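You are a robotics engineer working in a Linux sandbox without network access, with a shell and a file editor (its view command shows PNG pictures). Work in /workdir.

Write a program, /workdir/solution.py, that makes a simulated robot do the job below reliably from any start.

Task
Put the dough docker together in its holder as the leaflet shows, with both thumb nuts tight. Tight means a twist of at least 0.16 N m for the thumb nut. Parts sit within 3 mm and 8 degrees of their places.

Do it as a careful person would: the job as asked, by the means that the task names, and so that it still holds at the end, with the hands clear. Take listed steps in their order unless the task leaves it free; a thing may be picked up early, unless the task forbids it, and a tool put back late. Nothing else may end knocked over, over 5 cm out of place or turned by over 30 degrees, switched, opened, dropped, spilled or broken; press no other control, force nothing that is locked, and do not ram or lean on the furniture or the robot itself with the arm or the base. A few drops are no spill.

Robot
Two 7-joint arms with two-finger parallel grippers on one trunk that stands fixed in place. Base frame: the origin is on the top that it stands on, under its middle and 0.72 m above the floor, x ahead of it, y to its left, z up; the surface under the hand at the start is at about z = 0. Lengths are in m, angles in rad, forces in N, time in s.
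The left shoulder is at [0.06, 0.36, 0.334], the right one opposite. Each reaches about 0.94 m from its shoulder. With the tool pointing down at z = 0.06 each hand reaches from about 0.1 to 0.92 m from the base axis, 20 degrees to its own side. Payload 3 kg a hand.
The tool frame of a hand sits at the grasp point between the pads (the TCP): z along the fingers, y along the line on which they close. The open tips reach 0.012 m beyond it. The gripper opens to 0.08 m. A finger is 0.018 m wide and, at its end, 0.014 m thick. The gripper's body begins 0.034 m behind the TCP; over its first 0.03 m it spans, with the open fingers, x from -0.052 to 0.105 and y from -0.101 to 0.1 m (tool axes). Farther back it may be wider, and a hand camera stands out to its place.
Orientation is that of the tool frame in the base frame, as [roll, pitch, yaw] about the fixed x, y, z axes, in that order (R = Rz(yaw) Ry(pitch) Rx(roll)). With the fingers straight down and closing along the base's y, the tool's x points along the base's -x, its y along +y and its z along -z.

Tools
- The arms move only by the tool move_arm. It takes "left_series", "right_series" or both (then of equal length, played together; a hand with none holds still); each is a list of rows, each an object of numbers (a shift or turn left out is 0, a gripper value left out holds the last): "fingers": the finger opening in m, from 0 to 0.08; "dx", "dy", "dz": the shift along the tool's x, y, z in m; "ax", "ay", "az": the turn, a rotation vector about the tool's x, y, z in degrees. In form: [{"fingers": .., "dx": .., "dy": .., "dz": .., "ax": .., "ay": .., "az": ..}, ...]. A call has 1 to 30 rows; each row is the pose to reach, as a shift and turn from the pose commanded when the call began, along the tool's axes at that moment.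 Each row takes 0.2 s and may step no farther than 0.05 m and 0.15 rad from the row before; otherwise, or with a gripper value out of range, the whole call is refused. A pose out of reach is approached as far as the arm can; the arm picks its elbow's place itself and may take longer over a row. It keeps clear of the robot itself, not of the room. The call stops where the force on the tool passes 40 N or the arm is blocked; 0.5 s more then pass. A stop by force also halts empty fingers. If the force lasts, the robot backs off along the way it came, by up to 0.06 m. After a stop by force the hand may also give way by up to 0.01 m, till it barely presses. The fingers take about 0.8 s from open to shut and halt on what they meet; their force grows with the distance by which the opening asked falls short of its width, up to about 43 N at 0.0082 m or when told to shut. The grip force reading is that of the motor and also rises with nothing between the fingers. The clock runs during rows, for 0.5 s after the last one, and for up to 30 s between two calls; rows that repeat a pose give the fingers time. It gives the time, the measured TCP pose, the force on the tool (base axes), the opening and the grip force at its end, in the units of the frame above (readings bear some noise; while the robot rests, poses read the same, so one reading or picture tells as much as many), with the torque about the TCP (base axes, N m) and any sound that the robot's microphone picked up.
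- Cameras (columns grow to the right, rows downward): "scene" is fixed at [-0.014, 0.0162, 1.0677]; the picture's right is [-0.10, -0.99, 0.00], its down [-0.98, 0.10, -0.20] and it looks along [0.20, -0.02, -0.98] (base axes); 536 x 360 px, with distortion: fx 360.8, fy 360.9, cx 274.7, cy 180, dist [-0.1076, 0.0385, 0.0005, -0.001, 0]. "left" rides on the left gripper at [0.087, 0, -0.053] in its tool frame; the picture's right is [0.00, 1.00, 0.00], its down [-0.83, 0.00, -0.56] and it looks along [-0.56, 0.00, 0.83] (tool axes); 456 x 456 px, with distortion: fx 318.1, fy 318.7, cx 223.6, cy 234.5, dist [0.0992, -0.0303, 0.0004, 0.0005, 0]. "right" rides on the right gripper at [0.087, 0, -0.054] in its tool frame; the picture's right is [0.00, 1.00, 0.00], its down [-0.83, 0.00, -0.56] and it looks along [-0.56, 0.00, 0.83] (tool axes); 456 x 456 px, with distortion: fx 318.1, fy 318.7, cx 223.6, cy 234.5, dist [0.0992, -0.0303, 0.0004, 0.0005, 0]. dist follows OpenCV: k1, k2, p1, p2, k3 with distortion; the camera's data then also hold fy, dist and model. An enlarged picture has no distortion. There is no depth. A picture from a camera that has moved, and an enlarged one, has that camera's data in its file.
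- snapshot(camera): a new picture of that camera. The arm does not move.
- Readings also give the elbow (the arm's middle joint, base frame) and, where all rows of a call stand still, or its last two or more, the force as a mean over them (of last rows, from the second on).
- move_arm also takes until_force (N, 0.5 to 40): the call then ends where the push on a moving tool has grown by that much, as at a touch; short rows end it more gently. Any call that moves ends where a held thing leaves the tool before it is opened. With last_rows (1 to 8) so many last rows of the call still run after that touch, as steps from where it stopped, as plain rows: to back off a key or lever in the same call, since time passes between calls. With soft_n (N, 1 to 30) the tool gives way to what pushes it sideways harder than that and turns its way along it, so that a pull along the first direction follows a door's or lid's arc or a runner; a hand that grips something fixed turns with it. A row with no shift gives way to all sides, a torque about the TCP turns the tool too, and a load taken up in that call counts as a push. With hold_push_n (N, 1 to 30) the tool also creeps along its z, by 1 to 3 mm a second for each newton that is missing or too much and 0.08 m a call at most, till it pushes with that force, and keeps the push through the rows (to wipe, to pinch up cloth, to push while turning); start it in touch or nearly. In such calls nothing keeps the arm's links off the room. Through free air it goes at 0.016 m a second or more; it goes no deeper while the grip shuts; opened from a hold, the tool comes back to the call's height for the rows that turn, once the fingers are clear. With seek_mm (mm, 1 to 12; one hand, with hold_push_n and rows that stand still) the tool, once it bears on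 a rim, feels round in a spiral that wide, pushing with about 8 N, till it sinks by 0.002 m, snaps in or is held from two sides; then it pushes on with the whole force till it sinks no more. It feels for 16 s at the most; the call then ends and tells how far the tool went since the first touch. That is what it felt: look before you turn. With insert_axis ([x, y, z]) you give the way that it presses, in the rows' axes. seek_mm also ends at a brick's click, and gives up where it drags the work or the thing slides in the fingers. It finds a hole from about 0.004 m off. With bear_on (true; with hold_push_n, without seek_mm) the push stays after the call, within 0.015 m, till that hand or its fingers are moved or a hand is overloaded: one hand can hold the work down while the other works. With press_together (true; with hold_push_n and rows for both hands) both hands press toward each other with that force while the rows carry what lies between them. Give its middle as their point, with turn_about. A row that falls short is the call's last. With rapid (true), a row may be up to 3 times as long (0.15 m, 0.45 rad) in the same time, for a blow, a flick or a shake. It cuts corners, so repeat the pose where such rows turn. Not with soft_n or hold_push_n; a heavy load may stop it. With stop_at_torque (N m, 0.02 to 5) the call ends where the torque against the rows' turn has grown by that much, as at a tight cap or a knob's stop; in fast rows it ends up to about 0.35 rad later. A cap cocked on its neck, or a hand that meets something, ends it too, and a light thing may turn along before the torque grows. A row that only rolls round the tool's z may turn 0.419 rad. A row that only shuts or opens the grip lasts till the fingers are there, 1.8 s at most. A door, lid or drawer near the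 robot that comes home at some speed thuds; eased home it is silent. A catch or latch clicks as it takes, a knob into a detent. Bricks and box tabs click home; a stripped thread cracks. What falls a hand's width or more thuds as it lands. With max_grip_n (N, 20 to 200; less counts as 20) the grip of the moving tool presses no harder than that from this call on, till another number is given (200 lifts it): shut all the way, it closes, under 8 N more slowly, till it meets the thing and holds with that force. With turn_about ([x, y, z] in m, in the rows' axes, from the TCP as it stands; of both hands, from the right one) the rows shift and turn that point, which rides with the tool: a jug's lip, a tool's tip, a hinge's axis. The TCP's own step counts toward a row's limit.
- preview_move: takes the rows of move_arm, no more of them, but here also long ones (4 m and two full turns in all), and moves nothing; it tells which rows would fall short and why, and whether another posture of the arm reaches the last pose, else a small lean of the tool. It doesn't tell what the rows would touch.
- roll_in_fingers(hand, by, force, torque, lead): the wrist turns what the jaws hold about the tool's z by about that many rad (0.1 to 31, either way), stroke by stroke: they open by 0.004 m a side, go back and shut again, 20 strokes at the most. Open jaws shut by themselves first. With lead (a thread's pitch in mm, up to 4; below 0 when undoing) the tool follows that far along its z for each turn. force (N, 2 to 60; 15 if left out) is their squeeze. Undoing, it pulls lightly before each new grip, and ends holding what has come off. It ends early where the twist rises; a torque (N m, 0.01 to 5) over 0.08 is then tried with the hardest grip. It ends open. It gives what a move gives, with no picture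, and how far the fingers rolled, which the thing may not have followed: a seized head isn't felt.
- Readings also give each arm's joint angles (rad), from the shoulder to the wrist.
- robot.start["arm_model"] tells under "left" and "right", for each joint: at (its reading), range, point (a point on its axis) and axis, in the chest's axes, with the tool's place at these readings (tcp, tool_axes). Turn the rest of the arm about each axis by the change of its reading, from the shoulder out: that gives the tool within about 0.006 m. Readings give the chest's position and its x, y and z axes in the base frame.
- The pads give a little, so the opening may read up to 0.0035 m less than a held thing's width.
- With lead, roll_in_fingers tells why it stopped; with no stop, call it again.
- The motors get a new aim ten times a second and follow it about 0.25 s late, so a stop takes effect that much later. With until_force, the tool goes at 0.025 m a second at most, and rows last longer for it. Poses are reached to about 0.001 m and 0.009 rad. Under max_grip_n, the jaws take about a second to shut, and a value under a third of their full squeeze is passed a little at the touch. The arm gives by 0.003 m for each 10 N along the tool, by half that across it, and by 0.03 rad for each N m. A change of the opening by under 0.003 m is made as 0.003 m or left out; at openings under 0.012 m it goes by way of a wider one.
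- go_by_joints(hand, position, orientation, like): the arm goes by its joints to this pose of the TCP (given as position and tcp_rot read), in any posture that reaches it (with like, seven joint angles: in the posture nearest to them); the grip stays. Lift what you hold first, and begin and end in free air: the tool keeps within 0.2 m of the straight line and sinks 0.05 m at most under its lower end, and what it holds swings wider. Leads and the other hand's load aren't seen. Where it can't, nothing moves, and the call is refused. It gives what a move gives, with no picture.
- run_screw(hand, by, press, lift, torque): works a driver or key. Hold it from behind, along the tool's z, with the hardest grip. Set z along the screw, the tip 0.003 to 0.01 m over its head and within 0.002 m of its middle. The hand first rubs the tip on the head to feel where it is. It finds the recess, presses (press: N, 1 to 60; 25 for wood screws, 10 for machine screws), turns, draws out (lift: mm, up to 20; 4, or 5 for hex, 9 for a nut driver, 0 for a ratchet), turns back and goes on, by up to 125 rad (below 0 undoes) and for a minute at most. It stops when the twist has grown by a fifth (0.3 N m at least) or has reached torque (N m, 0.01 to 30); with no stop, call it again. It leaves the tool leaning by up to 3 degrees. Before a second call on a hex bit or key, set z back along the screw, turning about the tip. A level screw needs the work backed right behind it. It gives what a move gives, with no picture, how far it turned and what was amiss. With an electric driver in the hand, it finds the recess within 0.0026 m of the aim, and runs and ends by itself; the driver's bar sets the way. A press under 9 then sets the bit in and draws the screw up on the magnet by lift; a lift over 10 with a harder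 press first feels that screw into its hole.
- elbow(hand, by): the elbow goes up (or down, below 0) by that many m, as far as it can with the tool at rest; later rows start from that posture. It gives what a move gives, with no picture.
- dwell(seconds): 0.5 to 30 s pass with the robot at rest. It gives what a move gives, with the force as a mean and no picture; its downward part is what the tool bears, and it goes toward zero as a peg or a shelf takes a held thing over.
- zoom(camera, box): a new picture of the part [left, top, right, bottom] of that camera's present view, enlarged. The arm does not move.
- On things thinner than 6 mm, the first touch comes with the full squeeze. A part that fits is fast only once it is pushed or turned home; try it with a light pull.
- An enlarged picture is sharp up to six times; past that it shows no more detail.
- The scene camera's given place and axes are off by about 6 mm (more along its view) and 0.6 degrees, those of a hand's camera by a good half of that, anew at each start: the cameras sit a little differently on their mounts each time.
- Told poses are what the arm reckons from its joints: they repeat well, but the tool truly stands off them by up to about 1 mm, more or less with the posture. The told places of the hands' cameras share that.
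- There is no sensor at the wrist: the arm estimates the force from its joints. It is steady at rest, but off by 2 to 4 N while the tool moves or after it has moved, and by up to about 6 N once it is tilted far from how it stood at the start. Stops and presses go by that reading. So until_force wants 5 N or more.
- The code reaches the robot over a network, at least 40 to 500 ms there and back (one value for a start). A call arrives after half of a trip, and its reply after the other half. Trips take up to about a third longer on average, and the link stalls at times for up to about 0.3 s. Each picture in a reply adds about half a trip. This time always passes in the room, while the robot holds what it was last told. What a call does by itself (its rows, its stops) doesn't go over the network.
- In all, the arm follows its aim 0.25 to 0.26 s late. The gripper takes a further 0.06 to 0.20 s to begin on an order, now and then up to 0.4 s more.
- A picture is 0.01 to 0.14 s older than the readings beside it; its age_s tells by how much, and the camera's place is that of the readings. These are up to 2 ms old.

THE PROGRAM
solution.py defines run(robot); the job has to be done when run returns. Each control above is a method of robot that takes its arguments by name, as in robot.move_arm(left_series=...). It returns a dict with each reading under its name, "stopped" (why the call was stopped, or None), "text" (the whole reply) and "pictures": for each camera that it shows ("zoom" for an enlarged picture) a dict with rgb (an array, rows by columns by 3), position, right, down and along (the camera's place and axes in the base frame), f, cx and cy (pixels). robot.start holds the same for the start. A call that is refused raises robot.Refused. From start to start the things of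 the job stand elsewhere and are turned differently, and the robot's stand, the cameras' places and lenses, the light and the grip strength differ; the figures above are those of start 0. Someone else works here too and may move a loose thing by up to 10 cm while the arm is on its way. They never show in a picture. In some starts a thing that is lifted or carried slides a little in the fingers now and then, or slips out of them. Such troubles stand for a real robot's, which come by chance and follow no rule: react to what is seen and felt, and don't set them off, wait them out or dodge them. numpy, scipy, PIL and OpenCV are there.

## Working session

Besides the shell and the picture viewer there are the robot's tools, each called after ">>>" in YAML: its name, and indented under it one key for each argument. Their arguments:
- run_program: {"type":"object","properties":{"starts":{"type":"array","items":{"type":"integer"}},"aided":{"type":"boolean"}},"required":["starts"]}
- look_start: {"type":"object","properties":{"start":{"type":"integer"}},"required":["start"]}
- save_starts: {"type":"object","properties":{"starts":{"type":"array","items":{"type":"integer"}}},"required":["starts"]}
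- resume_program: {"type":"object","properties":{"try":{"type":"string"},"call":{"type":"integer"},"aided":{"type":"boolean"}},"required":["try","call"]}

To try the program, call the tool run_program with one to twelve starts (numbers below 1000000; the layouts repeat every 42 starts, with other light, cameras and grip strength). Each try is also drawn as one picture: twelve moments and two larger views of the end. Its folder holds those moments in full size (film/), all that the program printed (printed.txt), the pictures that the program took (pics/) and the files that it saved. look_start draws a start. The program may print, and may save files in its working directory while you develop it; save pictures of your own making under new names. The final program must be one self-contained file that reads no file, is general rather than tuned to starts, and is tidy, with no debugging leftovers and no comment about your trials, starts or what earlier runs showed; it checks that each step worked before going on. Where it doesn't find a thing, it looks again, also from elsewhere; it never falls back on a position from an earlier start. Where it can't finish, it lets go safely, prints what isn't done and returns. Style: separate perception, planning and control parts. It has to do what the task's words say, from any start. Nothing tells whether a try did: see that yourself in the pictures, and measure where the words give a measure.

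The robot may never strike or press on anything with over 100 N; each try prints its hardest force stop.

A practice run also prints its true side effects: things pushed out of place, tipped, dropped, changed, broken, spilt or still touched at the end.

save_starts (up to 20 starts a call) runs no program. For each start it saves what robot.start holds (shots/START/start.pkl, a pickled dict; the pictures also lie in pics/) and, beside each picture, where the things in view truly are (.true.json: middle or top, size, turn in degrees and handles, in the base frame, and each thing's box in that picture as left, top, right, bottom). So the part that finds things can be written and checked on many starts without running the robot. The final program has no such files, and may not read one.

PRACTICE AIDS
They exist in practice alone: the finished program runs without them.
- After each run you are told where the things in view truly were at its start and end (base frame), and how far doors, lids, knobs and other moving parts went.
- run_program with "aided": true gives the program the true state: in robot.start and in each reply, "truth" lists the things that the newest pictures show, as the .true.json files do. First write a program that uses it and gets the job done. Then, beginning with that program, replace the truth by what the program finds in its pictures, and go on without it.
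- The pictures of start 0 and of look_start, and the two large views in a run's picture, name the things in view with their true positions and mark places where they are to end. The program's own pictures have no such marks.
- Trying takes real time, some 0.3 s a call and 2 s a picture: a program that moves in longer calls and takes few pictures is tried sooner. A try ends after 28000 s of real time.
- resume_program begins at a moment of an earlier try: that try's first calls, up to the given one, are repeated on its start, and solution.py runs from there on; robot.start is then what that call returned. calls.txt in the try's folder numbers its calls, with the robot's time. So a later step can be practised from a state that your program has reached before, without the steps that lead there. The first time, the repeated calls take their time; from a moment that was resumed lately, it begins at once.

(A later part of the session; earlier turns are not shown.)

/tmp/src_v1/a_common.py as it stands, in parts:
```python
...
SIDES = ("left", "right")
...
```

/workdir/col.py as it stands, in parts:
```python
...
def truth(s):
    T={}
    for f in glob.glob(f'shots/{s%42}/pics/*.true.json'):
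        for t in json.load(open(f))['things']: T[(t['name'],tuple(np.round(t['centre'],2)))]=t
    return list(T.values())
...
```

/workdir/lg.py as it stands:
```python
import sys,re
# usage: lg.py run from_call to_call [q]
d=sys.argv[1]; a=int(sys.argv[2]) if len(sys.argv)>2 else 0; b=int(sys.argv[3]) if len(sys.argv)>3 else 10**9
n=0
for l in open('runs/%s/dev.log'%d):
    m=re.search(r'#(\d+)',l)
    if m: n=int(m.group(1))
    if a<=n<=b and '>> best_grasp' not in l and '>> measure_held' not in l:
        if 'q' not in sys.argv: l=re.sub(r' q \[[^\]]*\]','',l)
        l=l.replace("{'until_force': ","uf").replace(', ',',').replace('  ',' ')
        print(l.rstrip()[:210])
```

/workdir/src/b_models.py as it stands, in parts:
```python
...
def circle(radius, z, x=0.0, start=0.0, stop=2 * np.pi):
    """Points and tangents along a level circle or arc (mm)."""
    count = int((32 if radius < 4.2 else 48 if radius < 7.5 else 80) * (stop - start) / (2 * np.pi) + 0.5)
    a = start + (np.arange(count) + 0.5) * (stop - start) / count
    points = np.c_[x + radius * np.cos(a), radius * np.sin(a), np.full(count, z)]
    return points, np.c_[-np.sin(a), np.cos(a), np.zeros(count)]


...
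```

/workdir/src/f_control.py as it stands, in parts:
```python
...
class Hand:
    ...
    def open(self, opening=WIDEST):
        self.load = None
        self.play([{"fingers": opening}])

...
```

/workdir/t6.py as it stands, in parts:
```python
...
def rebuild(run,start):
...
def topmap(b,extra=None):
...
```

>>> run_program:
  starts: [4,5,8,1,6,7,16,20,21,34]
  aided: true

```text
start 4: the program ran to its end; ended at 131 s after 80 calls; force stops 0; side effects: none; picture: runs/019_start4/film.png
truly, at the start (base frame, m): pin wheel middle [0.454, 0.053, 0.005], turned 57.0 degrees; red spacer middle [0.21, -0.141, 0.005], turned 55.0 degrees; pin wheel middle [0.166, 0.001, 0.005], turned 164.0 degrees; pin wheel middle [0.498, 0.188, 0.005], turned -28.0 degrees; pin wheel middle [0.315, 0.105, 0.005], turned 62.0 degrees; red spacer middle [0.255, -0.263, 0.005], turned -29.0 degrees; pin wheel middle [0.354, 0.247, 0.005], turned -3.0 degrees; red spacer middle [0.26, -0.192, 0.005], turned -114.0 degrees; pin wheel middle [0.429, -0.133, 0.005], turned -87.0 degrees; brass collar middle [0.525, 0.096, 0.005], turned 101.0 degrees; side plate middle [0.438, -0.212, 0.005], turned -78.0 degrees; thumb nut middle [0.183, 0.149, 0.008], turned 150.0 degrees; thumb nut middle [0.323, -0.105, 0.008], turned 12.0 degrees; docker leaflet middle [0.612, -0.245, 0.12], turned -93.0 degrees; oil cruet middle [0.425, 0.32, 0.063], turned -85.0 degrees; docker frame middle [0.374, -0.03, 0.086], turned -90.0 degrees
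truly, at the end (base frame, m): pin wheel middle [0.454, 0.053, 0.005], turned 57.0 degrees; red spacer middle [0.211, -0.141, 0.005], turned 62.0 degrees; pin wheel middle [0.166, 0.001, 0.005], turned 164.0 degrees; red spacer middle [0.125, -0.264, 0.005], turned 0.0 degrees; pin wheel middle [0.498, 0.188, 0.005], turned -28.0 degrees; red spacer middle [0.346, -0.311, 0.005], turned -70.0 degrees; pin wheel middle [0.315, 0.105, 0.005], turned 62.0 degrees; red spacer middle [0.255, -0.263, 0.005], turned -29.0 degrees; pin wheel middle [0.354, 0.247, 0.005], turned -3.0 degrees; red spacer middle [0.26, -0.192, 0.005], turned -114.0 degrees; pin wheel middle [0.429, -0.133, 0.005], turned -87.0 degrees; brass collar middle [0.525, 0.096, 0.005], turned 101.0 degrees; side plate middle [0.438, -0.212, 0.005], turned -78.0 degrees; thumb nut middle [0.183, 0.149, 0.008], turned 150.0 degrees; thumb nut middle [0.323, -0.105, 0.008], turned 12.0 degrees; docker frame middle [0.374, -0.03, 0.086], turned -90.0 degrees
truly, parts that move: left window handle turns from 0 (shut) to 90 (open) degrees: 0 at the start, 0 to 0 on the way, 0 at the end

start 5: the program ran to its end; ended at 143 s after 86 calls; force stops 0; side effects: none; picture: runs/019_start5/film.png
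truly, at the start (base frame, m): brass collar middle [0.398, -0.113, 0.005], turned -164.0 degrees; pin wheel middle [0.204, 0.264, 0.005], turned -15.0 degrees; red spacer middle [0.265, -0.013, 0.005], turned -160.0 degrees; pin wheel middle [0.173, 0.007, 0.005], turned 93.0 degrees; red spacer middle [0.403, -0.169, 0.005], turned -151.0 degrees; pin wheel middle [0.351, 0.182, 0.005], turned 115.0 degrees; red spacer middle [0.189, 0.124, 0.005], turned 88.0 degrees; pin wheel middle [0.258, 0.163, 0.005], turned -15.0 degrees; red spacer middle [0.165, -0.12, 0.005], turned 10.0 degrees; pin wheel middle [0.569, 0.103, 0.005], turned -170.0 degrees; red spacer middle [0.302, -0.159, 0.005], turned -162.0 degrees; pin wheel middle [0.446, 0.215, 0.005], turned -169.0 degrees; brass collar middle [0.52, 0.187, 0.005], turned 76.0 degrees; side plate middle [0.35, -0.238, 0.005], turned -95.0 degrees; thumb nut middle [0.347, -0.095, 0.008], turned -139.0 degrees; thumb nut middle [0.254, -0.085, 0.008], turned -67.0 degrees
truly, at the end (base frame, m): brass collar middle [0.398, -0.113, 0.005], turned -164.0 degrees; pin wheel middle [0.204, 0.264, 0.005], turned -15.0 degrees; red spacer middle [0.329, -0.047, 0.005], turned -165.0 degrees; pin wheel middle [0.173, 0.007, 0.005], turned 93.0 degrees; red spacer middle [0.403, -0.169, 0.005], turned -151.0 degrees; pin wheel middle [0.351, 0.182, 0.005], turned 115.0 degrees; red spacer middle [0.189, 0.124, 0.005], turned 88.0 degrees; pin wheel middle [0.258, 0.163, 0.005], turned -15.0 degrees; red spacer middle [0.165, -0.12, 0.005], turned 10.0 degrees; pin wheel middle [0.569, 0.103, 0.005], turned -170.0 degrees; red spacer middle [0.302, -0.159, 0.005], turned -162.0 degrees; pin wheel middle [0.446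, 0.215, 0.005], turned -169.0 degrees; brass collar middle [0.52, 0.187, 0.005], turned 76.0 degrees; side plate middle [0.35, -0.238, 0.005], turned -95.0 degrees; thumb nut middle [0.347, -0.095, 0.008], turned -139.0 degrees; thumb nut middle [0.254, -0.085, 0.008], turned -67.0 degrees

start 8: the program ran to its end; ended at 117 s after 79 calls; force stops 0; side effects: none; picture: runs/019_start8/film.png
truly, at the start (base frame, m): brass collar middle [0.447, -0.13, 0.005], turned 61.0 degrees; pin wheel middle [0.188, -0.183, 0.005], turned -169.0 degrees; red spacer middle [0.135, 0.041, 0.005], turned -53.0 degrees; pin wheel middle [0.162, 0.232, 0.005], turned -115.0 degrees; red spacer middle [0.182, 0.017, 0.005], turned -74.0 degrees; pin wheel middle [0.56, 0.013, 0.005], turned -113.0 degrees; red spacer middle [0.217, 0.093, 0.005], turned 9.0 degrees; pin wheel middle [0.139, -0.09, 0.005], turned -29.0 degrees; red spacer middle [0.166, 0.132, 0.005], turned 62.0 degrees; pin wheel middle [0.449, 0.09, 0.005], turned 78.0 degrees; red spacer middle [0.306, -0.297, 0.005], turned 171.0 degrees; pin wheel middle [0.433, 0.22, 0.005], turned 21.0 degrees; brass collar middle [0.328, 0.052, 0.005], turned 160.0 degrees; side plate middle [0.411, -0.261, 0.005], turned -40.0 degrees; thumb nut middle [0.352, -0.18, 0.008], turned 168.0 degrees; thumb nut middle [0.275, -0.215, 0.008], turned 40.0 degrees
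truly, at the end (base frame, m): brass collar middle [0.447, -0.13, 0.005], turned 61.0 degrees; pin wheel middle [0.188, -0.183, 0.005], turned -169.0 degrees; red spacer middle [0.135, 0.041, 0.005], turned -53.0 degrees; pin wheel middle [0.162, 0.232, 0.005], turned -115.0 degrees; red spacer middle [0.182, 0.016, 0.005], turned -73.0 degrees; pin wheel middle [0.56, 0.013, 0.005], turned -113.0 degrees; red spacer middle [0.217, 0.093, 0.005], turned 9.0 degrees; pin wheel middle [0.139, -0.09, 0.005], turned -29.0 degrees; red spacer middle [0.166, 0.132, 0.005], turned 62.0 degrees; pin wheel middle [0.449, 0.09, 0.005], turned 78.0 degrees; red spacer middle [0.306, -0.297, 0.005], turned 171.0 degrees; pin wheel middle [0.433, 0.22, 0.005], turned 21.0 degrees; brass collar middle [0.328, 0.052, 0.005], turned 160.0 degrees; side plate middle [0.411, -0.261, 0.005], turned -40.0 degrees; thumb nut middle [0.352, -0.18, 0.008], turned 168.0 degrees; thumb nut middle [0.275, -0.215, 0.008], turned 40.0 degrees

start 1: the program ran to its end; ended at 1022 s after 668 calls; force stops 1, the hardest at 40 N; side effects: none; picture: runs/019_start1/film.png
truly, at the start (base frame, m): brass collar middle [0.221, 0.101, 0.005], turned -18.0 degrees; pin wheel middle [0.142, 0.252, 0.005], turned -167.0 degrees; red spacer middle [0.288, -0.125, 0.005], turned -36.0 degrees; pin wheel middle [0.245, 0.188, 0.005], turned 15.0 degrees; red spacer middle [0.317, 0.009, 0.005], turned -66.0 degrees; pin wheel middle [0.356, 0.184, 0.005], turned 145.0 degrees; red spacer middle [0.445, -0.017, 0.005], turned 16.0 degrees; pin wheel middle [0.248, 0.33, 0.005], turned -160.0 degrees; red spacer middle [0.364, -0.25, 0.005], turned -120.0 degrees; pin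 wheel middle [0.514, 0.175, 0.005], turned 127.0 degrees; red spacer middle [0.287, -0.061, 0.005], turned 34.0 degrees; pin wheel middle [0.58, 0.285, 0.005], turned -147.0 degrees; brass collar middle [0.191, -0.022, 0.005], turned 74.0 degrees; side plate middle [0.445, -0.093, 0.005], turned -19.0 degrees; thumb nut middle [0.229, -0.126, 0.008], turned 31.0 degrees; thumb nut middle [0.159, -0.142, 0.008], turned -67.0 degrees
truly, at the end (base frame, m): pin wheel middle [0.281, 0.07, 0.126], turned -102.0 degrees; pin wheel middle [0.281, 0.07, 0.108], turned -26.0 degrees; red spacer middle [0.281, 0.07, 0.098], turned -154.0 degrees; pin wheel middle [0.28, 0.07, 0.032], turned 34.0 degrees; pin wheel middle [0.28, 0.07, 0.07], turned 124.0 degrees; red spacer middle [0.281, 0.07, 0.117], turned -110.0 degrees; pin wheel middle [0.28, 0.07, 0.051], turned -132.0 degrees; pin wheel middle [0.281, 0.07, 0.089], turned -132.0 degrees; side plate middle [0.307, 0.07, 0.148], turned 89.0 degrees; thumb nut middle [0.333, 0.07, 0.161], turned -7.0 degrees; thumb nut middle [0.159, -0.142, 0.008], turned -67.0 degrees; docker frame middle [0.374, 0.07, 0.086], turned -90.0 degrees; docker leaflet middle [0.606, -0.162, 0.12], turned -94.0 degrees; garlic jar middle [0.34, 0.42, 0.043], turned -88.0 degrees; oil cruet middle [0.425, 0.42, 0.063], turned -85.0 degrees
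the wheel slipped out of the left hand
Not done, because a nut does not come tight. Still to do: nut, nut.

start 6: the program ran to its end; ended at 583 s after 374 calls; force stops 0; side effects: none; picture: runs/019_start6/film.png
truly, at the start (base frame, m): brass collar middle [0.365, -0.09, 0.005], turned -50.0 degrees; pin wheel middle [0.179, 0.306, 0.005], turned 95.0 degrees; red spacer middle [0.317, 0.227, 0.005], turned -79.0 degrees; pin wheel middle [0.175, 0.212, 0.005], turned -76.0 degrees; red spacer middle [0.267, -0.027, 0.005], turned 35.0 degrees; pin wheel middle [0.136, 0.044, 0.005], turned 130.0 degrees; red spacer middle [0.471, -0.031, 0.005], turned 127.0 degrees; pin wheel middle [0.551, 0.136, 0.005], turned 172.0 degrees; red spacer middle [0.364, 0.22, 0.005], turned -120.0 degrees; pin wheel middle [0.44, 0.185, 0.005], turned 153.0 degrees; red spacer middle [0.287, 0.182, 0.005], turned 159.0 degrees; pin wheel middle [0.492, 0.296, 0.005], turned 61.0 degrees; brass collar middle [0.404, -0.177, 0.005], turned -14.0 degrees; side plate middle [0.264, -0.152, 0.005], turned -9.0 degrees; thumb nut middle [0.183, -0.068, 0.008], turned 33.0 degrees; thumb nut middle [0.173, 0.116, 0.008], turned 82.0 degrees
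truly, at the end (base frame, m): pin wheel middle [0.179, 0.306, 0.005], turned 95.0 degrees; pin wheel middle [0.279, 0.07, 0.051], turned -104.0 degrees; pin wheel middle [0.279, 0.07, 0.032], turned -119.0 degrees; red spacer middle [0.279, 0.07, 0.117], turned 150.0 degrees; pin wheel middle [0.28, 0.07, 0.089], turned -104.0 degrees; pin wheel middle [0.279, 0.069, 0.07], turned -149.0 degrees; pin wheel middle [0.28, 0.07, 0.108], turned 60.0 degrees; brass collar middle [0.404, -0.177, 0.005], turned -14.0 degrees; side plate middle [0.264, -0.152, 0.005], turned -9.0 degrees; thumb nut middle [0.183, -0.068, 0.008], turned 33.0 degrees; thumb nut middle [0.173, 0.116, 0.008], turned 82.0 degrees; chilli jar middle [0.255, 0.42, 0.043], turned -92.0 degrees; garlic jar middle [0.34, 0.42, 0.043], turned -88.0 degrees; docker frame middle [0.373, 0.07, 0.086], turned -90.0 degrees; oil cruet middle [0.425, 0.42, 0.063], turned -85.0 degrees; parmesan jar middle [0.255, 0.505, 0.043], turned -84.0 degrees
the wheel slipped out of the left hand
the wheel slipped out of the right hand
Not done, because no wheel could be picked up. Still to do: wheel, collar, plate, nut, nut.

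start 7: the program ran to its end; ended at 1414 s after 842 calls; force stops 0; side effects: pressed on wally- with the arm or base; picture: runs/019_start7/film.png
truly, at the start (base frame, m): brass collar middle [0.178, 0.05, 0.005], turned -130.0 degrees; pin wheel middle [0.261, 0.086, 0.005], turned -13.0 degrees; red spacer middle [0.062, -0.181, 0.005], turned -98.0 degrees; pin wheel middle [0.125, 0.132, 0.005], turned 119.0 degrees; red spacer middle [0.064, -0.086, 0.005], turned 62.0 degrees; pin wheel middle [0.222, -0.152, 0.005], turned 81.0 degrees; red spacer middle [0.421, -0.114, 0.005], turned 24.0 degrees; pin wheel middle [0.409, 0.169, 0.005], turned 40.0 degrees; red spacer middle [0.408, -0.327, 0.005], turned -56.0 degrees; pin wheel middle [0.367, 0.068, 0.005], turned -118.0 degrees; red spacer middle [0.268, -0.263, 0.005], turned -25.0 degrees; pin wheel middle [0.572, 0.234, 0.005], turned -52.0 degrees; brass collar middle [0.515, 0.016, 0.005], turned -8.0 degrees; side plate middle [0.35, -0.157, 0.005], turned -87.0 degrees; thumb nut middle [0.317, -0.224, 0.008], turned -27.0 degrees; thumb nut middle [0.074, -0.133, 0.008], turned 20.0 degrees
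truly, at the end (base frame, m): pin wheel middle [0.281, -0.03, 0.032], turned -70.0 degrees; pin wheel middle [0.281, -0.03, 0.089], turned 161.0 degrees; pin wheel middle [0.281, -0.03, 0.07], turned 172.0 degrees; pin wheel middle [0.28, -0.03, 0.108], turned 56.0 degrees; pin wheel middle [0.281, -0.03, 0.051], turned 9.0 degrees; pin wheel middle [0.28, -0.029, 0.126], turned -26.0 degrees; brass collar middle [0.281, -0.029, 0.135], turned -50.0 degrees; side plate middle [0.306, -0.029, 0.148], turned -90.0 degrees; thumb nut middle [0.332, -0.03, 0.161], turned -62.0 degrees; thumb nut middle [0.28, -0.029, 0.161], turned -19.0 degrees; docker frame middle [0.374, -0.03, 0.086], turned -90.0 degrees; garlic jar middle [0.34, 0.32, 0.043], turned -88.0 degrees; docker leaflet middle [0.599, -0.266, 0.12], turned -89.0 degrees; oil cruet middle [0.425, 0.32, 0.063], turned -85.0 degrees
nut tight with 0.25 N m
Not done, because a nut does not come tight. Still to do: nut.

start 16: the program ran to its end; ended at 2 s after 1 calls; force stops 1, the hardest at 40 N; side effects: none; picture: runs/019_start16/film.png
truly, at the start (base frame, m): brass collar middle [0.339, -0.224, 0.005], turned 5.0 degrees; pin wheel middle [0.084, -0.06, 0.005], turned -95.0 degrees; red spacer middle [0.161, 0.002, 0.005], turned -168.0 degrees; pin wheel middle [0.085, 0.17, 0.005], turned 38.0 degrees; red spacer middle [0.191, -0.331, 0.005], turned -10.0 degrees; pin wheel middle [0.172, 0.065, 0.005], turned 103.0 degrees; red spacer middle [0.268, -0.266, 0.005], turned 16.0 degrees; pin wheel middle [0.207, 0.156, 0.005], turned -152.0 degrees; red spacer middle [0.456, -0.011, 0.005], turned 170.0 degrees; pin wheel middle [0.278, 0.04, 0.005], turned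 169.0 degrees; red spacer middle [0.168, -0.165, 0.005], turned -98.0 degrees; pin wheel middle [0.578, 0.05, 0.005], turned 121.0 degrees; brass collar middle [0.312, -0.141, 0.005], turned 27.0 degrees; side plate middle [0.4, -0.306, 0.005], turned -176.0 degrees; thumb nut middle [0.077, -0.181, 0.008], turned -28.0 degrees; thumb nut middle [0.271, -0.2, 0.008], turned 133.0 degrees
truly, at the end (base frame, m): brass collar middle [0.339, -0.224, 0.005], turned 5.0 degrees; pin wheel middle [0.084, -0.06, 0.005], turned -95.0 degrees; red spacer middle [0.161, 0.002, 0.005], turned -168.0 degrees; pin wheel middle [0.085, 0.17, 0.005], turned 38.0 degrees; red spacer middle [0.191, -0.331, 0.005], turned -10.0 degrees; pin wheel middle [0.172, 0.065, 0.005], turned 103.0 degrees; red spacer middle [0.268, -0.266, 0.005], turned 16.0 degrees; pin wheel middle [0.207, 0.156, 0.005], turned -152.0 degrees; red spacer middle [0.456, -0.011, 0.005], turned 170.0 degrees; pin wheel middle [0.278, 0.04, 0.005], turned 169.0 degrees; red spacer middle [0.168, -0.165, 0.005], turned -98.0 degrees; pin wheel middle [0.578, 0.05, 0.005], turned 121.0 degrees; brass collar middle [0.312, -0.141, 0.005], turned 27.0 degrees; side plate middle [0.4, -0.306, 0.005], turned -176.0 degrees; thumb nut middle [0.077, -0.181, 0.008], turned -28.0 degrees; thumb nut middle [0.271, -0.2, 0.008], turned 133.0 degrees
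Not done, because the left arm cannot get out of the way. Still to do: collar, wheel, spacer, wheel, spacer, wheel, spacer, wheel, spacer, wheel, spacer, wheel, collar, plate, nut, nut.

start 20: the program ran to its end; ended at 1368 s after 768 calls; force stops 0; side effects: none; picture: runs/019_start20/film.png
truly, at the start (base frame, m): brass collar middle [0.342, -0.248, 0.005], turned -15.0 degrees; pin wheel middle [0.147, -0.008, 0.005], turned -100.0 degrees; red spacer middle [0.014, -0.189, 0.005], turned -93.0 degrees; pin wheel middle [0.217, 0.185, 0.005], turned 4.0 degrees; red spacer middle [0.426, -0.231, 0.005], turned 40.0 degrees; pin wheel middle [0.249, 0.06, 0.005], turned 101.0 degrees; red spacer middle [0.266, -0.207, 0.005], turned -86.0 degrees; pin wheel middle [0.118, 0.094, 0.005], turned 31.0 degrees; red spacer middle [0.234, -0.352, 0.005], turned -148.0 degrees; pin wheel middle [0.416, 0.039, 0.005], turned -66.0 degrees; red spacer middle [0.28, -0.348, 0.005], turned -123.0 degrees; pin wheel middle [0.342, 0.135, 0.005], turned -92.0 degrees; brass collar middle [0.161, -0.216, 0.005], turned -63.0 degrees; side plate middle [0.339, -0.173, 0.005], turned 90.0 degrees; thumb nut middle [0.221, -0.214, 0.008], turned -68.0 degrees; thumb nut middle [0.495, -0.04, 0.008], turned -64.0 degrees
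truly, at the end (base frame, m): pin wheel middle [0.229, -0.08, 0.032], turned 62.0 degrees; pin wheel middle [0.229, -0.08, 0.126], turned -72.0 degrees; pin wheel middle [0.229, -0.079, 0.051], turned 78.0 degrees; pin wheel middle [0.23, -0.08, 0.07], turned 123.0 degrees; pin wheel middle [0.229, -0.08, 0.089], turned 19.0 degrees; pin wheel middle [0.229, -0.08, 0.108], turned -27.0 degrees; side plate middle [0.255, -0.079, 0.148], turned 90.0 degrees; thumb nut middle [0.281, -0.08, 0.161], turned 31.0 degrees; thumb nut middle [0.229, -0.079, 0.161], turned -1.0 degrees; docker frame middle [0.323, -0.08, 0.086], turned -90.0 degrees
nut tight with 0.24 N m
nut tight with 0.24 N m

start 21: the program ran to its end; ended at 528 s after 315 calls; force stops 0; side effects: none; picture: runs/019_start21/film.png
truly, at the start (base frame, m): brass collar middle [0.374, 0.114, 0.005], turned -132.0 degrees; pin wheel middle [0.302, 0.147, 0.005], turned -88.0 degrees; red spacer middle [0.28, -0.051, 0.005], turned 94.0 degrees; pin wheel middle [0.191, 0.089, 0.005], turned -106.0 degrees; red spacer middle [0.268, -0.239, 0.005], turned 61.0 degrees; pin wheel middle [0.011, 0.195, 0.005], turned -55.0 degrees; red spacer middle [0.245, -0.124, 0.005], turned -78.0 degrees; red spacer middle [0.368, -0.174, 0.005], turned -141.0 degrees; pin wheel middle [0.493, 0.095, 0.005], turned 154.0 degrees; brass collar middle [0.264, -0.17, 0.005], turned 30.0 degrees; side plate middle [0.064, -0.211, 0.005], turned 179.0 degrees; thumb nut middle [0.177, -0.049, 0.008], turned -156.0 degrees; docker leaflet middle [0.526, -0.274, 0.12], turned -86.0 degrees; oil cruet middle [0.375, 0.37, 0.063], turned -85.0 degrees; vinegar cruet middle [0.375, 0.455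, 0.063], turned -94.0 degrees
truly, at the end (base frame, m): pin wheel middle [0.231, 0.021, 0.051], turned 105.0 degrees; pin wheel middle [0.23, 0.021, 0.032], turned 150.0 degrees; pin wheel middle [0.011, 0.195, 0.005], turned -55.0 degrees; pin wheel middle [0.231, 0.021, 0.108], turned -30.0 degrees; pin wheel middle [0.231, 0.021, 0.07], turned -120.0 degrees; pin wheel middle [0.23, 0.02, 0.089], turned 134.0 degrees; brass collar middle [0.264, -0.17, 0.005], turned 30.0 degrees; side plate middle [0.064, -0.211, 0.005], turned 179.0 degrees; thumb nut middle [0.177, -0.049, 0.008], turned -156.0 degrees; docker frame middle [0.324, 0.02, 0.086], turned -90.0 degrees; chilli jar middle [0.205, 0.37, 0.043], turned -92.0 degrees; garlic jar middle [0.29, 0.37, 0.043], turned -88.0 degrees; oil cruet middle [0.375, 0.37, 0.063], turned -85.0 degrees
the wheel slipped out of the right hand
the wheel slipped out of the left hand
Not done, because no spacer could be picked up. Still to do: spacer, wheel, collar, plate, nut, nut.

start 34: the program ran to its end; ended at 483 s after 314 calls; force stops 0; side effects: none; picture: runs/019_start34/film.png
truly, at the start (base frame, m): brass collar middle [0.274, -0.223, 0.005], turned -66.0 degrees; pin wheel middle [0.444, 0.073, 0.005], turned -4.0 degrees; red spacer middle [0.152, -0.287, 0.005], turned -3.0 degrees; pin wheel middle [0.28, 0.22, 0.005], turned 7.0 degrees; red spacer middle [0.302, -0.29, 0.005], turned 26.0 degrees; pin wheel middle [0.352, 0.095, 0.005], turned 133.0 degrees; red spacer middle [0.363, -0.106, 0.005], turned 26.0 degrees; pin wheel middle [0.237, 0.061, 0.005], turned 107.0 degrees; red spacer middle [0.262, 0.127, 0.005], turned -3.0 degrees; pin wheel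 middle [0.292, -0.14, 0.005], turned 24.0 degrees; red spacer middle [0.372, -0.228, 0.005], turned -62.0 degrees; pin wheel middle [0.472, 0.164, 0.005], turned 113.0 degrees; brass collar middle [0.147, 0.128, 0.005], turned 108.0 degrees; side plate middle [0.417, -0.332, 0.005], turned 165.0 degrees; thumb nut middle [0.451, -0.207, 0.008], turned -87.0 degrees; thumb nut middle [0.216, -0.173, 0.008], turned -108.0 degrees
truly, at the end (base frame, m): pin wheel middle [0.281, -0.03, 0.089], turned 74.0 degrees; red spacer middle [0.152, -0.287, 0.005], turned -3.0 degrees; pin wheel middle [0.28, -0.03, 0.108], turned -60.0 degrees; red spacer middle [0.281, -0.03, 0.098], turned -5.0 degrees; pin wheel middle [0.281, -0.03, 0.07], turned -150.0 degrees; pin wheel middle [0.281, -0.03, 0.032], turned 150.0 degrees; red spacer middle [0.281, -0.029, 0.061], turned -4.0 degrees; pin wheel middle [0.281, -0.03, 0.051], turned 76.0 degrees; red spacer middle [0.281, -0.03, 0.079], turned -73.0 degrees; pin wheel middle [0.472, 0.164, 0.005], turned 113.0 degrees; brass collar middle [0.147, 0.128, 0.005], turned 108.0 degrees; side plate middle [0.417, -0.332, 0.005], turned 165.0 degrees; thumb nut middle [0.451, -0.207, 0.008], turned -87.0 degrees; thumb nut middle [0.216, -0.173, 0.008], turned -108.0 degrees; docker frame middle [0.374, -0.03, 0.086], turned -90.0 degrees
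Not done, because no spacer could be picked up. Still to do: spacer, wheel, collar, plate, nut, nut.
```

```bash
cd /workdir; pkill -f mon.txt; awk 'NR%8==2' /tmp/mon.txt | head -14 | tr '\n' ';'; echo; tail -4 runs/019_start4/dev.log | cut -c1-200; cat runs/019_start16/dev.log | cut -c1-330; grep -h "stopped" runs/019_start1/dev.log runs/019_start7/dev.log | grep -v until_force | cut -c1-260; for s in 1 7 20; do echo "== $s"; grep -h "twist\|T roll\|T open" runs/019_start$s/dev.log | python3 -c "
import sys,re
o=[]
for l in sys.stdin:
    if 'twist' in l: o.append('tw'+l.split()[-1]+';')
    else:
        m=re.findall(r'\((\d+)\.0, (\S+?)\)',l); m=[y for z,y in m if z in ('126','127')]; o.append(m[0][:-2] if m else '?')
print(' '.join(o))"; done
```

```text
19:39:13 326 1 0.00;19:43:14 2738 19 11.23;19:47:14 1913 13 1.02;19:51:14 1925 13 0.47;19:55:14 1730 12 1.84;19:59:14 1240 7 0.34;20:03:15 1248 7 0.20;20:07:15 1242 7 0.04;20:11:15 1244 7 0.05;20:15:15 1242 7 0.13;20:19:15 1238 7 0.01;20:23:15 908 5 0.00;20:27:15 908 5 0.01;20:31:16 646 4 0.05;
    P = Pose(r[h + "_position"], Rotation.from_euler("xyz", r[h + "_tcp_rot"]).as_matrix())
             ~^^^^^^^^^^^^^^^^^
KeyError: 'right_position'

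   0.0 >> survey []
   1.6 #1 go_b l [648.7, 143.7, 397.9] h2.0 t-1.6 w80.1 F [-4.1, 0.6, 3.2] Mz -0.29 q [0.27, 0.19, 0.09, 1.66, -0.01, 1.26, 0.39]  stopped (left hand): the force on the tool passed its limit at 40 N (the readings are from after the stop); the commanded pose is now the measured one stops so far: 1, the hardest at 40 N stopped (le
 226.0 #133 move r [389.5, 240.2, 14.9] h0.2 t-17.6 w33.9 F [-2.5, -1.2, 2.4] Mz 0.11 q [1.29, 0.86, -0.21, 1.71, -0.27, 0.47, 1.39]  stopped in row 1 (right hand): the force on the tool passed its limit at 40 N (the readings are from after the stop); the comm
 277.7 #161 move l [145.0, 248.7, 19.6] h-62.2 t43.8 w35.5 F [1.1, -0.3, 2.3] Mz 0.23 q [0.93, 0.26, 0.04, 2.94, -0.14, 0.7, 0.02]  stopped in row 1 (left hand): the held thing left the tool; the commanded pose is now the measured one stops so far: 1, the hard
 620.0 #363 go_b l [523.4, 207.6, 292.0] h-2.7 t44.4 w55.8 F [1.7, -0.2, 1.0] Mz 0.38 q [0.2, 0.35, 0.05, 1.7, 0.14, 1.86, 0.2]  stopped (left hand): the arm was blocked (hand on something outside); the commanded pose is now the measured one the left wrist lea
 624.3 #365 move l [503.0, 239.7, 116.3] h-0.0 t44.3 w47.0 F [0.4, -0.4, 2.4] Mz 0.15 q [0.17, 0.52, 0.03, 1.93, 0.13, 1.46, 0.13]  stopped in row 15 (left hand): the held thing left the tool; the commanded pose is now the measured one heard: thud hardest pres
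 682.7 #378 go_b l [533.9, 95.1, 284.9] h20.1 t43.9 w22.4 F [1.0, 1.5, -2.0] Mz 0.24 q [0.17, 0.4, 0.2, 1.68, 0.4, 1.68, 0.64]  stopped (left hand): the arm was blocked (hand on something outside); the commanded pose is now the measured one the left wrist lean
== 1
-105 -105 tw-0.03; -105 -105 tw-0.04; -105 -105 tw-0.01; -105 -105 tw0.02; -105 -105 tw-0.13; -105 -105 tw-0.08; -105 -105 tw-0.03; -105 -105 tw0.09; -105 -106 tw0.02; -106 -105 tw0.17; -105 -105 tw0.11; -105 -104 tw0.01; -104 -104 tw0.18; -104 -104 tw0.12; -104 -104 tw0.33; -104 -104 tw-0.03; -104 -104 tw0.20; -104 -104 tw-0.01; -104 -103 tw0.21; -103 -103 tw-0.01; -103 -102 tw0.47; -102 -102 tw0.06; -102 -102 tw0.08; -102 -102 tw0.23; -102 -102 tw0.06; -102 -102 tw0.11; -102 -102 tw0.08; -102 -102 tw0.22; -102 -102 tw0.13; -102 -102 tw0.07;
== 7
-45 -45 tw-0.02; -45 -45 tw0.02; -45 -45 tw0.01; -45 -45 tw0.03; -45 -45 tw-0.05; -45 -45 tw-0.11; -45 -45 tw-0.03; -45 -45 tw0.00; -45 -44 tw0.05; -44 -44 tw0.03; -43 -44 tw0.07; -44 -43 tw-0.01; -43 -42 tw0.01; -42 -40 tw0.06; -40 -40 tw0.13; -40 -40 tw0.18; -40 -40 tw0.22; -40 -40 tw0.28; -40 -39 tw0.17; -39 -39 tw0.25; -39 -39 tw0.26; -39 -39 tw-0.06; -39 -39 tw0.00; -39 -39 tw0.01; -39 -39 tw0.01; -39 -39 tw-0.01; -39 -39 tw0.02; -39 -38 tw-0.02; -38 -38 tw-0.04; -38 -37 tw0.14; -37 -37 tw-0.01; -37 -36 tw0.17; -36 -36 tw0.04; -36 -34 tw0.12; -34 -33 tw0.24; -33 -32 tw0.02; -32 -31 tw0.22; -31 -31 tw0.06; -31 -32 tw0.21; -32 -32 tw0.01; -32 -30 tw0.18; -30 -31 tw0.04; -31 -29 tw0.21; -29 -29 tw0.08; -29 -28 tw0.22; -28 -28 tw0.06; -28 -27 tw0.20; -27 -27 tw0.10; -27 -26 tw0.22; -26 -26 tw0.03; -26 -26 tw0.18;
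== 20
-74 -75 tw-0.02; -75 -75 tw0.02; -75 -75 tw0.08; -75 -75 tw-0.01; -75 -75 tw0.01; -75 -75 tw0.00; -75 -75 tw0.01; -75 -74 tw0.38; -75 -75 tw0.11; -75 -75 tw0.21; -75 -75 tw0.17; -75 -75 tw0.22; -75 -75 tw0.18; -75 -75 tw0.25; -75 -75 tw0.21; -75 -75 tw0.24; -74 -75 tw0.03; -75 -75 tw0.03; -74 -75 tw-0.04; -74 -74 tw0.10; -74 -74 tw-0.03; -74 -74 tw0.02; -74 -74 tw-0.07; -74 -74 tw0.07; -74 -73 tw0.13; -73 -73 tw0.13; -73 -73 tw0.11; -73 -72 tw0.10; -72 -72 tw0.42; -72 -72 tw0.12; -72 -72 tw0.27; -72 -72 tw0.20; -72 -72 tw0.22; -72 -72 tw0.20; -72 -72 tw0.23; -72 -72 tw0.22; -72 -72 tw0.20; -72 -72 tw0.24;
```

```bash
cd /workdir; grep -h "left the tool" runs/018*/dev.log runs/019*/dev.log | cut -c1-75; echo; python3 lg.py 019_start1 130 134 | cut -c1-150; for s in 6 21 34; do echo == $s; python3 lg.py 019_start$s 0 9999 | tail -150 | grep "best_grasp\|REFUSED\|push_out \[\|fit \(wheel\|spacer\)" | cut -c1-170 | tail -7; done
```

```text
 844.2 #463 move l [385.5, 181.1, 143.0] h-0.2 t0.0 w35.4 F [1.4, 0.4, 0.2]
 277.7 #161 move l [145.0, 248.7, 19.6] h-62.2 t43.8 w35.5 F [1.1, -0.3, 2.
 624.3 #365 move l [503.0, 239.7, 116.3] h-0.0 t44.3 w47.0 F [0.4, -0.4, 2.
 229.6 #146 move r [312.9, 156.0, 280.6] h46.3 t14.0 w46.8 F [1.0, 0.2, 0.4
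 250.9 #156 move l [339.6, 132.3, 206.2] h-56.8 t-0.5 w44.1 F [0.2, -0.6, -
 238.4 #152 move l [233.1, 211.4, 159.6] h-0.9 t43.9 w36.0 F [-0.6, -0.2, -
 264.6 #165 move r [295.5, 232.9, 139.8] h61.2 t13.8 w35.3 F [-0.1, 1.5, -0

 218.4 #130 go_b r [372.3,240.0,279.4] h0.2 t-17.7 w19.8 F [-2.5,-2.0,1.4] Mz 0.05
 223.2 #131 move r [382.2,240.2,40.7] h-0.3 t-17.7 w19.8 F [-2.6,-0.9,1.3] Mz 0.13
 225.0 #132 move r [389.9,240.3,15.7] h0.2 t-17.7 w19.8 F [-1.2,-0.6,3.2] Mz 0.1 uf6}
 226.0 #133 move r [389.5,240.2,14.9] h0.2 t-17.6 w33.9 F [-2.5,-1.2,2.4] Mz 0.11 stopped in row 1 (right hand): the force on the tool passed its limi
 228.2 #134 move r [371.7,240.2,280.3] h0.2 t-17.6 w33.9 F [-1.3,-1.2,-0.5] Mz 0.02  stops so far: 1,the hardest at 40 N
 228.2 << put_down
 228.2 << best_grasp spacer [284.8,-61.0,10.0] y-0.0 l0.0 -> left [284.8,-61.0,13.5] h-45.0 t0.0 cost 0.07
== 6
 582.6 >> push_out []
 582.6 << best_grasp wheel [178.2,305.3,9.0] y5.2 l0.0 -> None
 582.6 >> push_out []
 582.6 << best_grasp wheel [178.2,305.3,9.0] y5.2 l0.0 -> None
 582.6 >> push_out []
 582.6 << best_grasp wheel [178.2,305.3,9.0] y5.2 l0.0 -> None
 582.6 >> push_out []
== 21
 496.5 >> push_out []
 496.5 << best_grasp spacer [389.2,-66.1,10.0] y-0.1 l0.0 -> None
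 496.5 >> push_out []
 496.5 << best_grasp spacer [389.2,-66.1,10.0] y-0.1 l0.0 -> None
 496.5 >> push_out []
 496.5 << best_grasp spacer [389.2,-66.1,10.0] y-0.1 l0.0 -> None
 496.5 >> push_out []
== 34
 482.8 >> push_out []
 482.8 << best_grasp spacer [151.7,-288.1,10.0] y-0.2 l0.0 -> None
 482.8 >> push_out []
 482.8 << best_grasp spacer [151.7,-288.1,10.0] y-0.2 l0.0 -> None
 482.8 >> push_out []
 482.8 << best_grasp spacer [151.7,-288.1,10.0] y-0.2 l0.0 -> None
 482.8 >> push_out []
```

```bash
cd /workdir; cat > t11.py <<'E'
from t6 import *
ims=[]
for run,s in [('019_start%d'%s,s) for s in (6,21,34,7)]:
    b=rebuild(run,s); im=topmap(b)
    for m in b.models.values(): cv2.circle(im,(int(700-m.points[0][1]*1000),int(800-m.points[0][0]*1000)),60,(0,0,255),1)
    ims.append(cv2.resize(im,None,fx=.5,fy=.5,interpolation=cv2.INTER_AREA))
cv2.imwrite('view/m.png',np.vstack([np.hstack(ims[:2]),np.hstack(ims[2:])]))
E
python3 t11.py; grep -h "news\|put_down \[" runs/019_start21/dev.log | cut -c1-170; python3 - <<'E'
from col import *
import pickle
FR=pickle.load(open('frames.pkl','rb'))
for s in range(42):
    st=pickle.load(open(f'shots/{s}/start.pkl','rb'))
    w=[t for t in truth(s) if 'window' in t['name']]
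    if w and s<20: print(s,np.round(FR[s],2),[(t['name'],t.get('centre'),t.get('size')) for t in w][:1])
X=np.array([[pickle.load(open(f'shots/{s}/start.pkl','rb'))[h+'_position'] for h in SIDES] for s in range(42)]); print(X.min(0),X.max(0),X[16])
E
```

```text
 230.8 news [('wheel', 0.98, '[340.2, 130.5, 9.0] y18.2 l0.0')] gone []
 253.3 news [('wheel', 1.01, '[383.2, 158.2, 9.0] y18.0 l0.0')] gone []
[[ 0.4205 -0.0669  0.3018]
 [ 0.3142 -0.4321  0.3089]] [[ 0.6438  0.3695  0.4119]
 [ 0.6223 -0.0575  0.4112]] [[ 0.621  -0.0025  0.3658]
 [ 0.3965 -0.4321  0.4068]]
```

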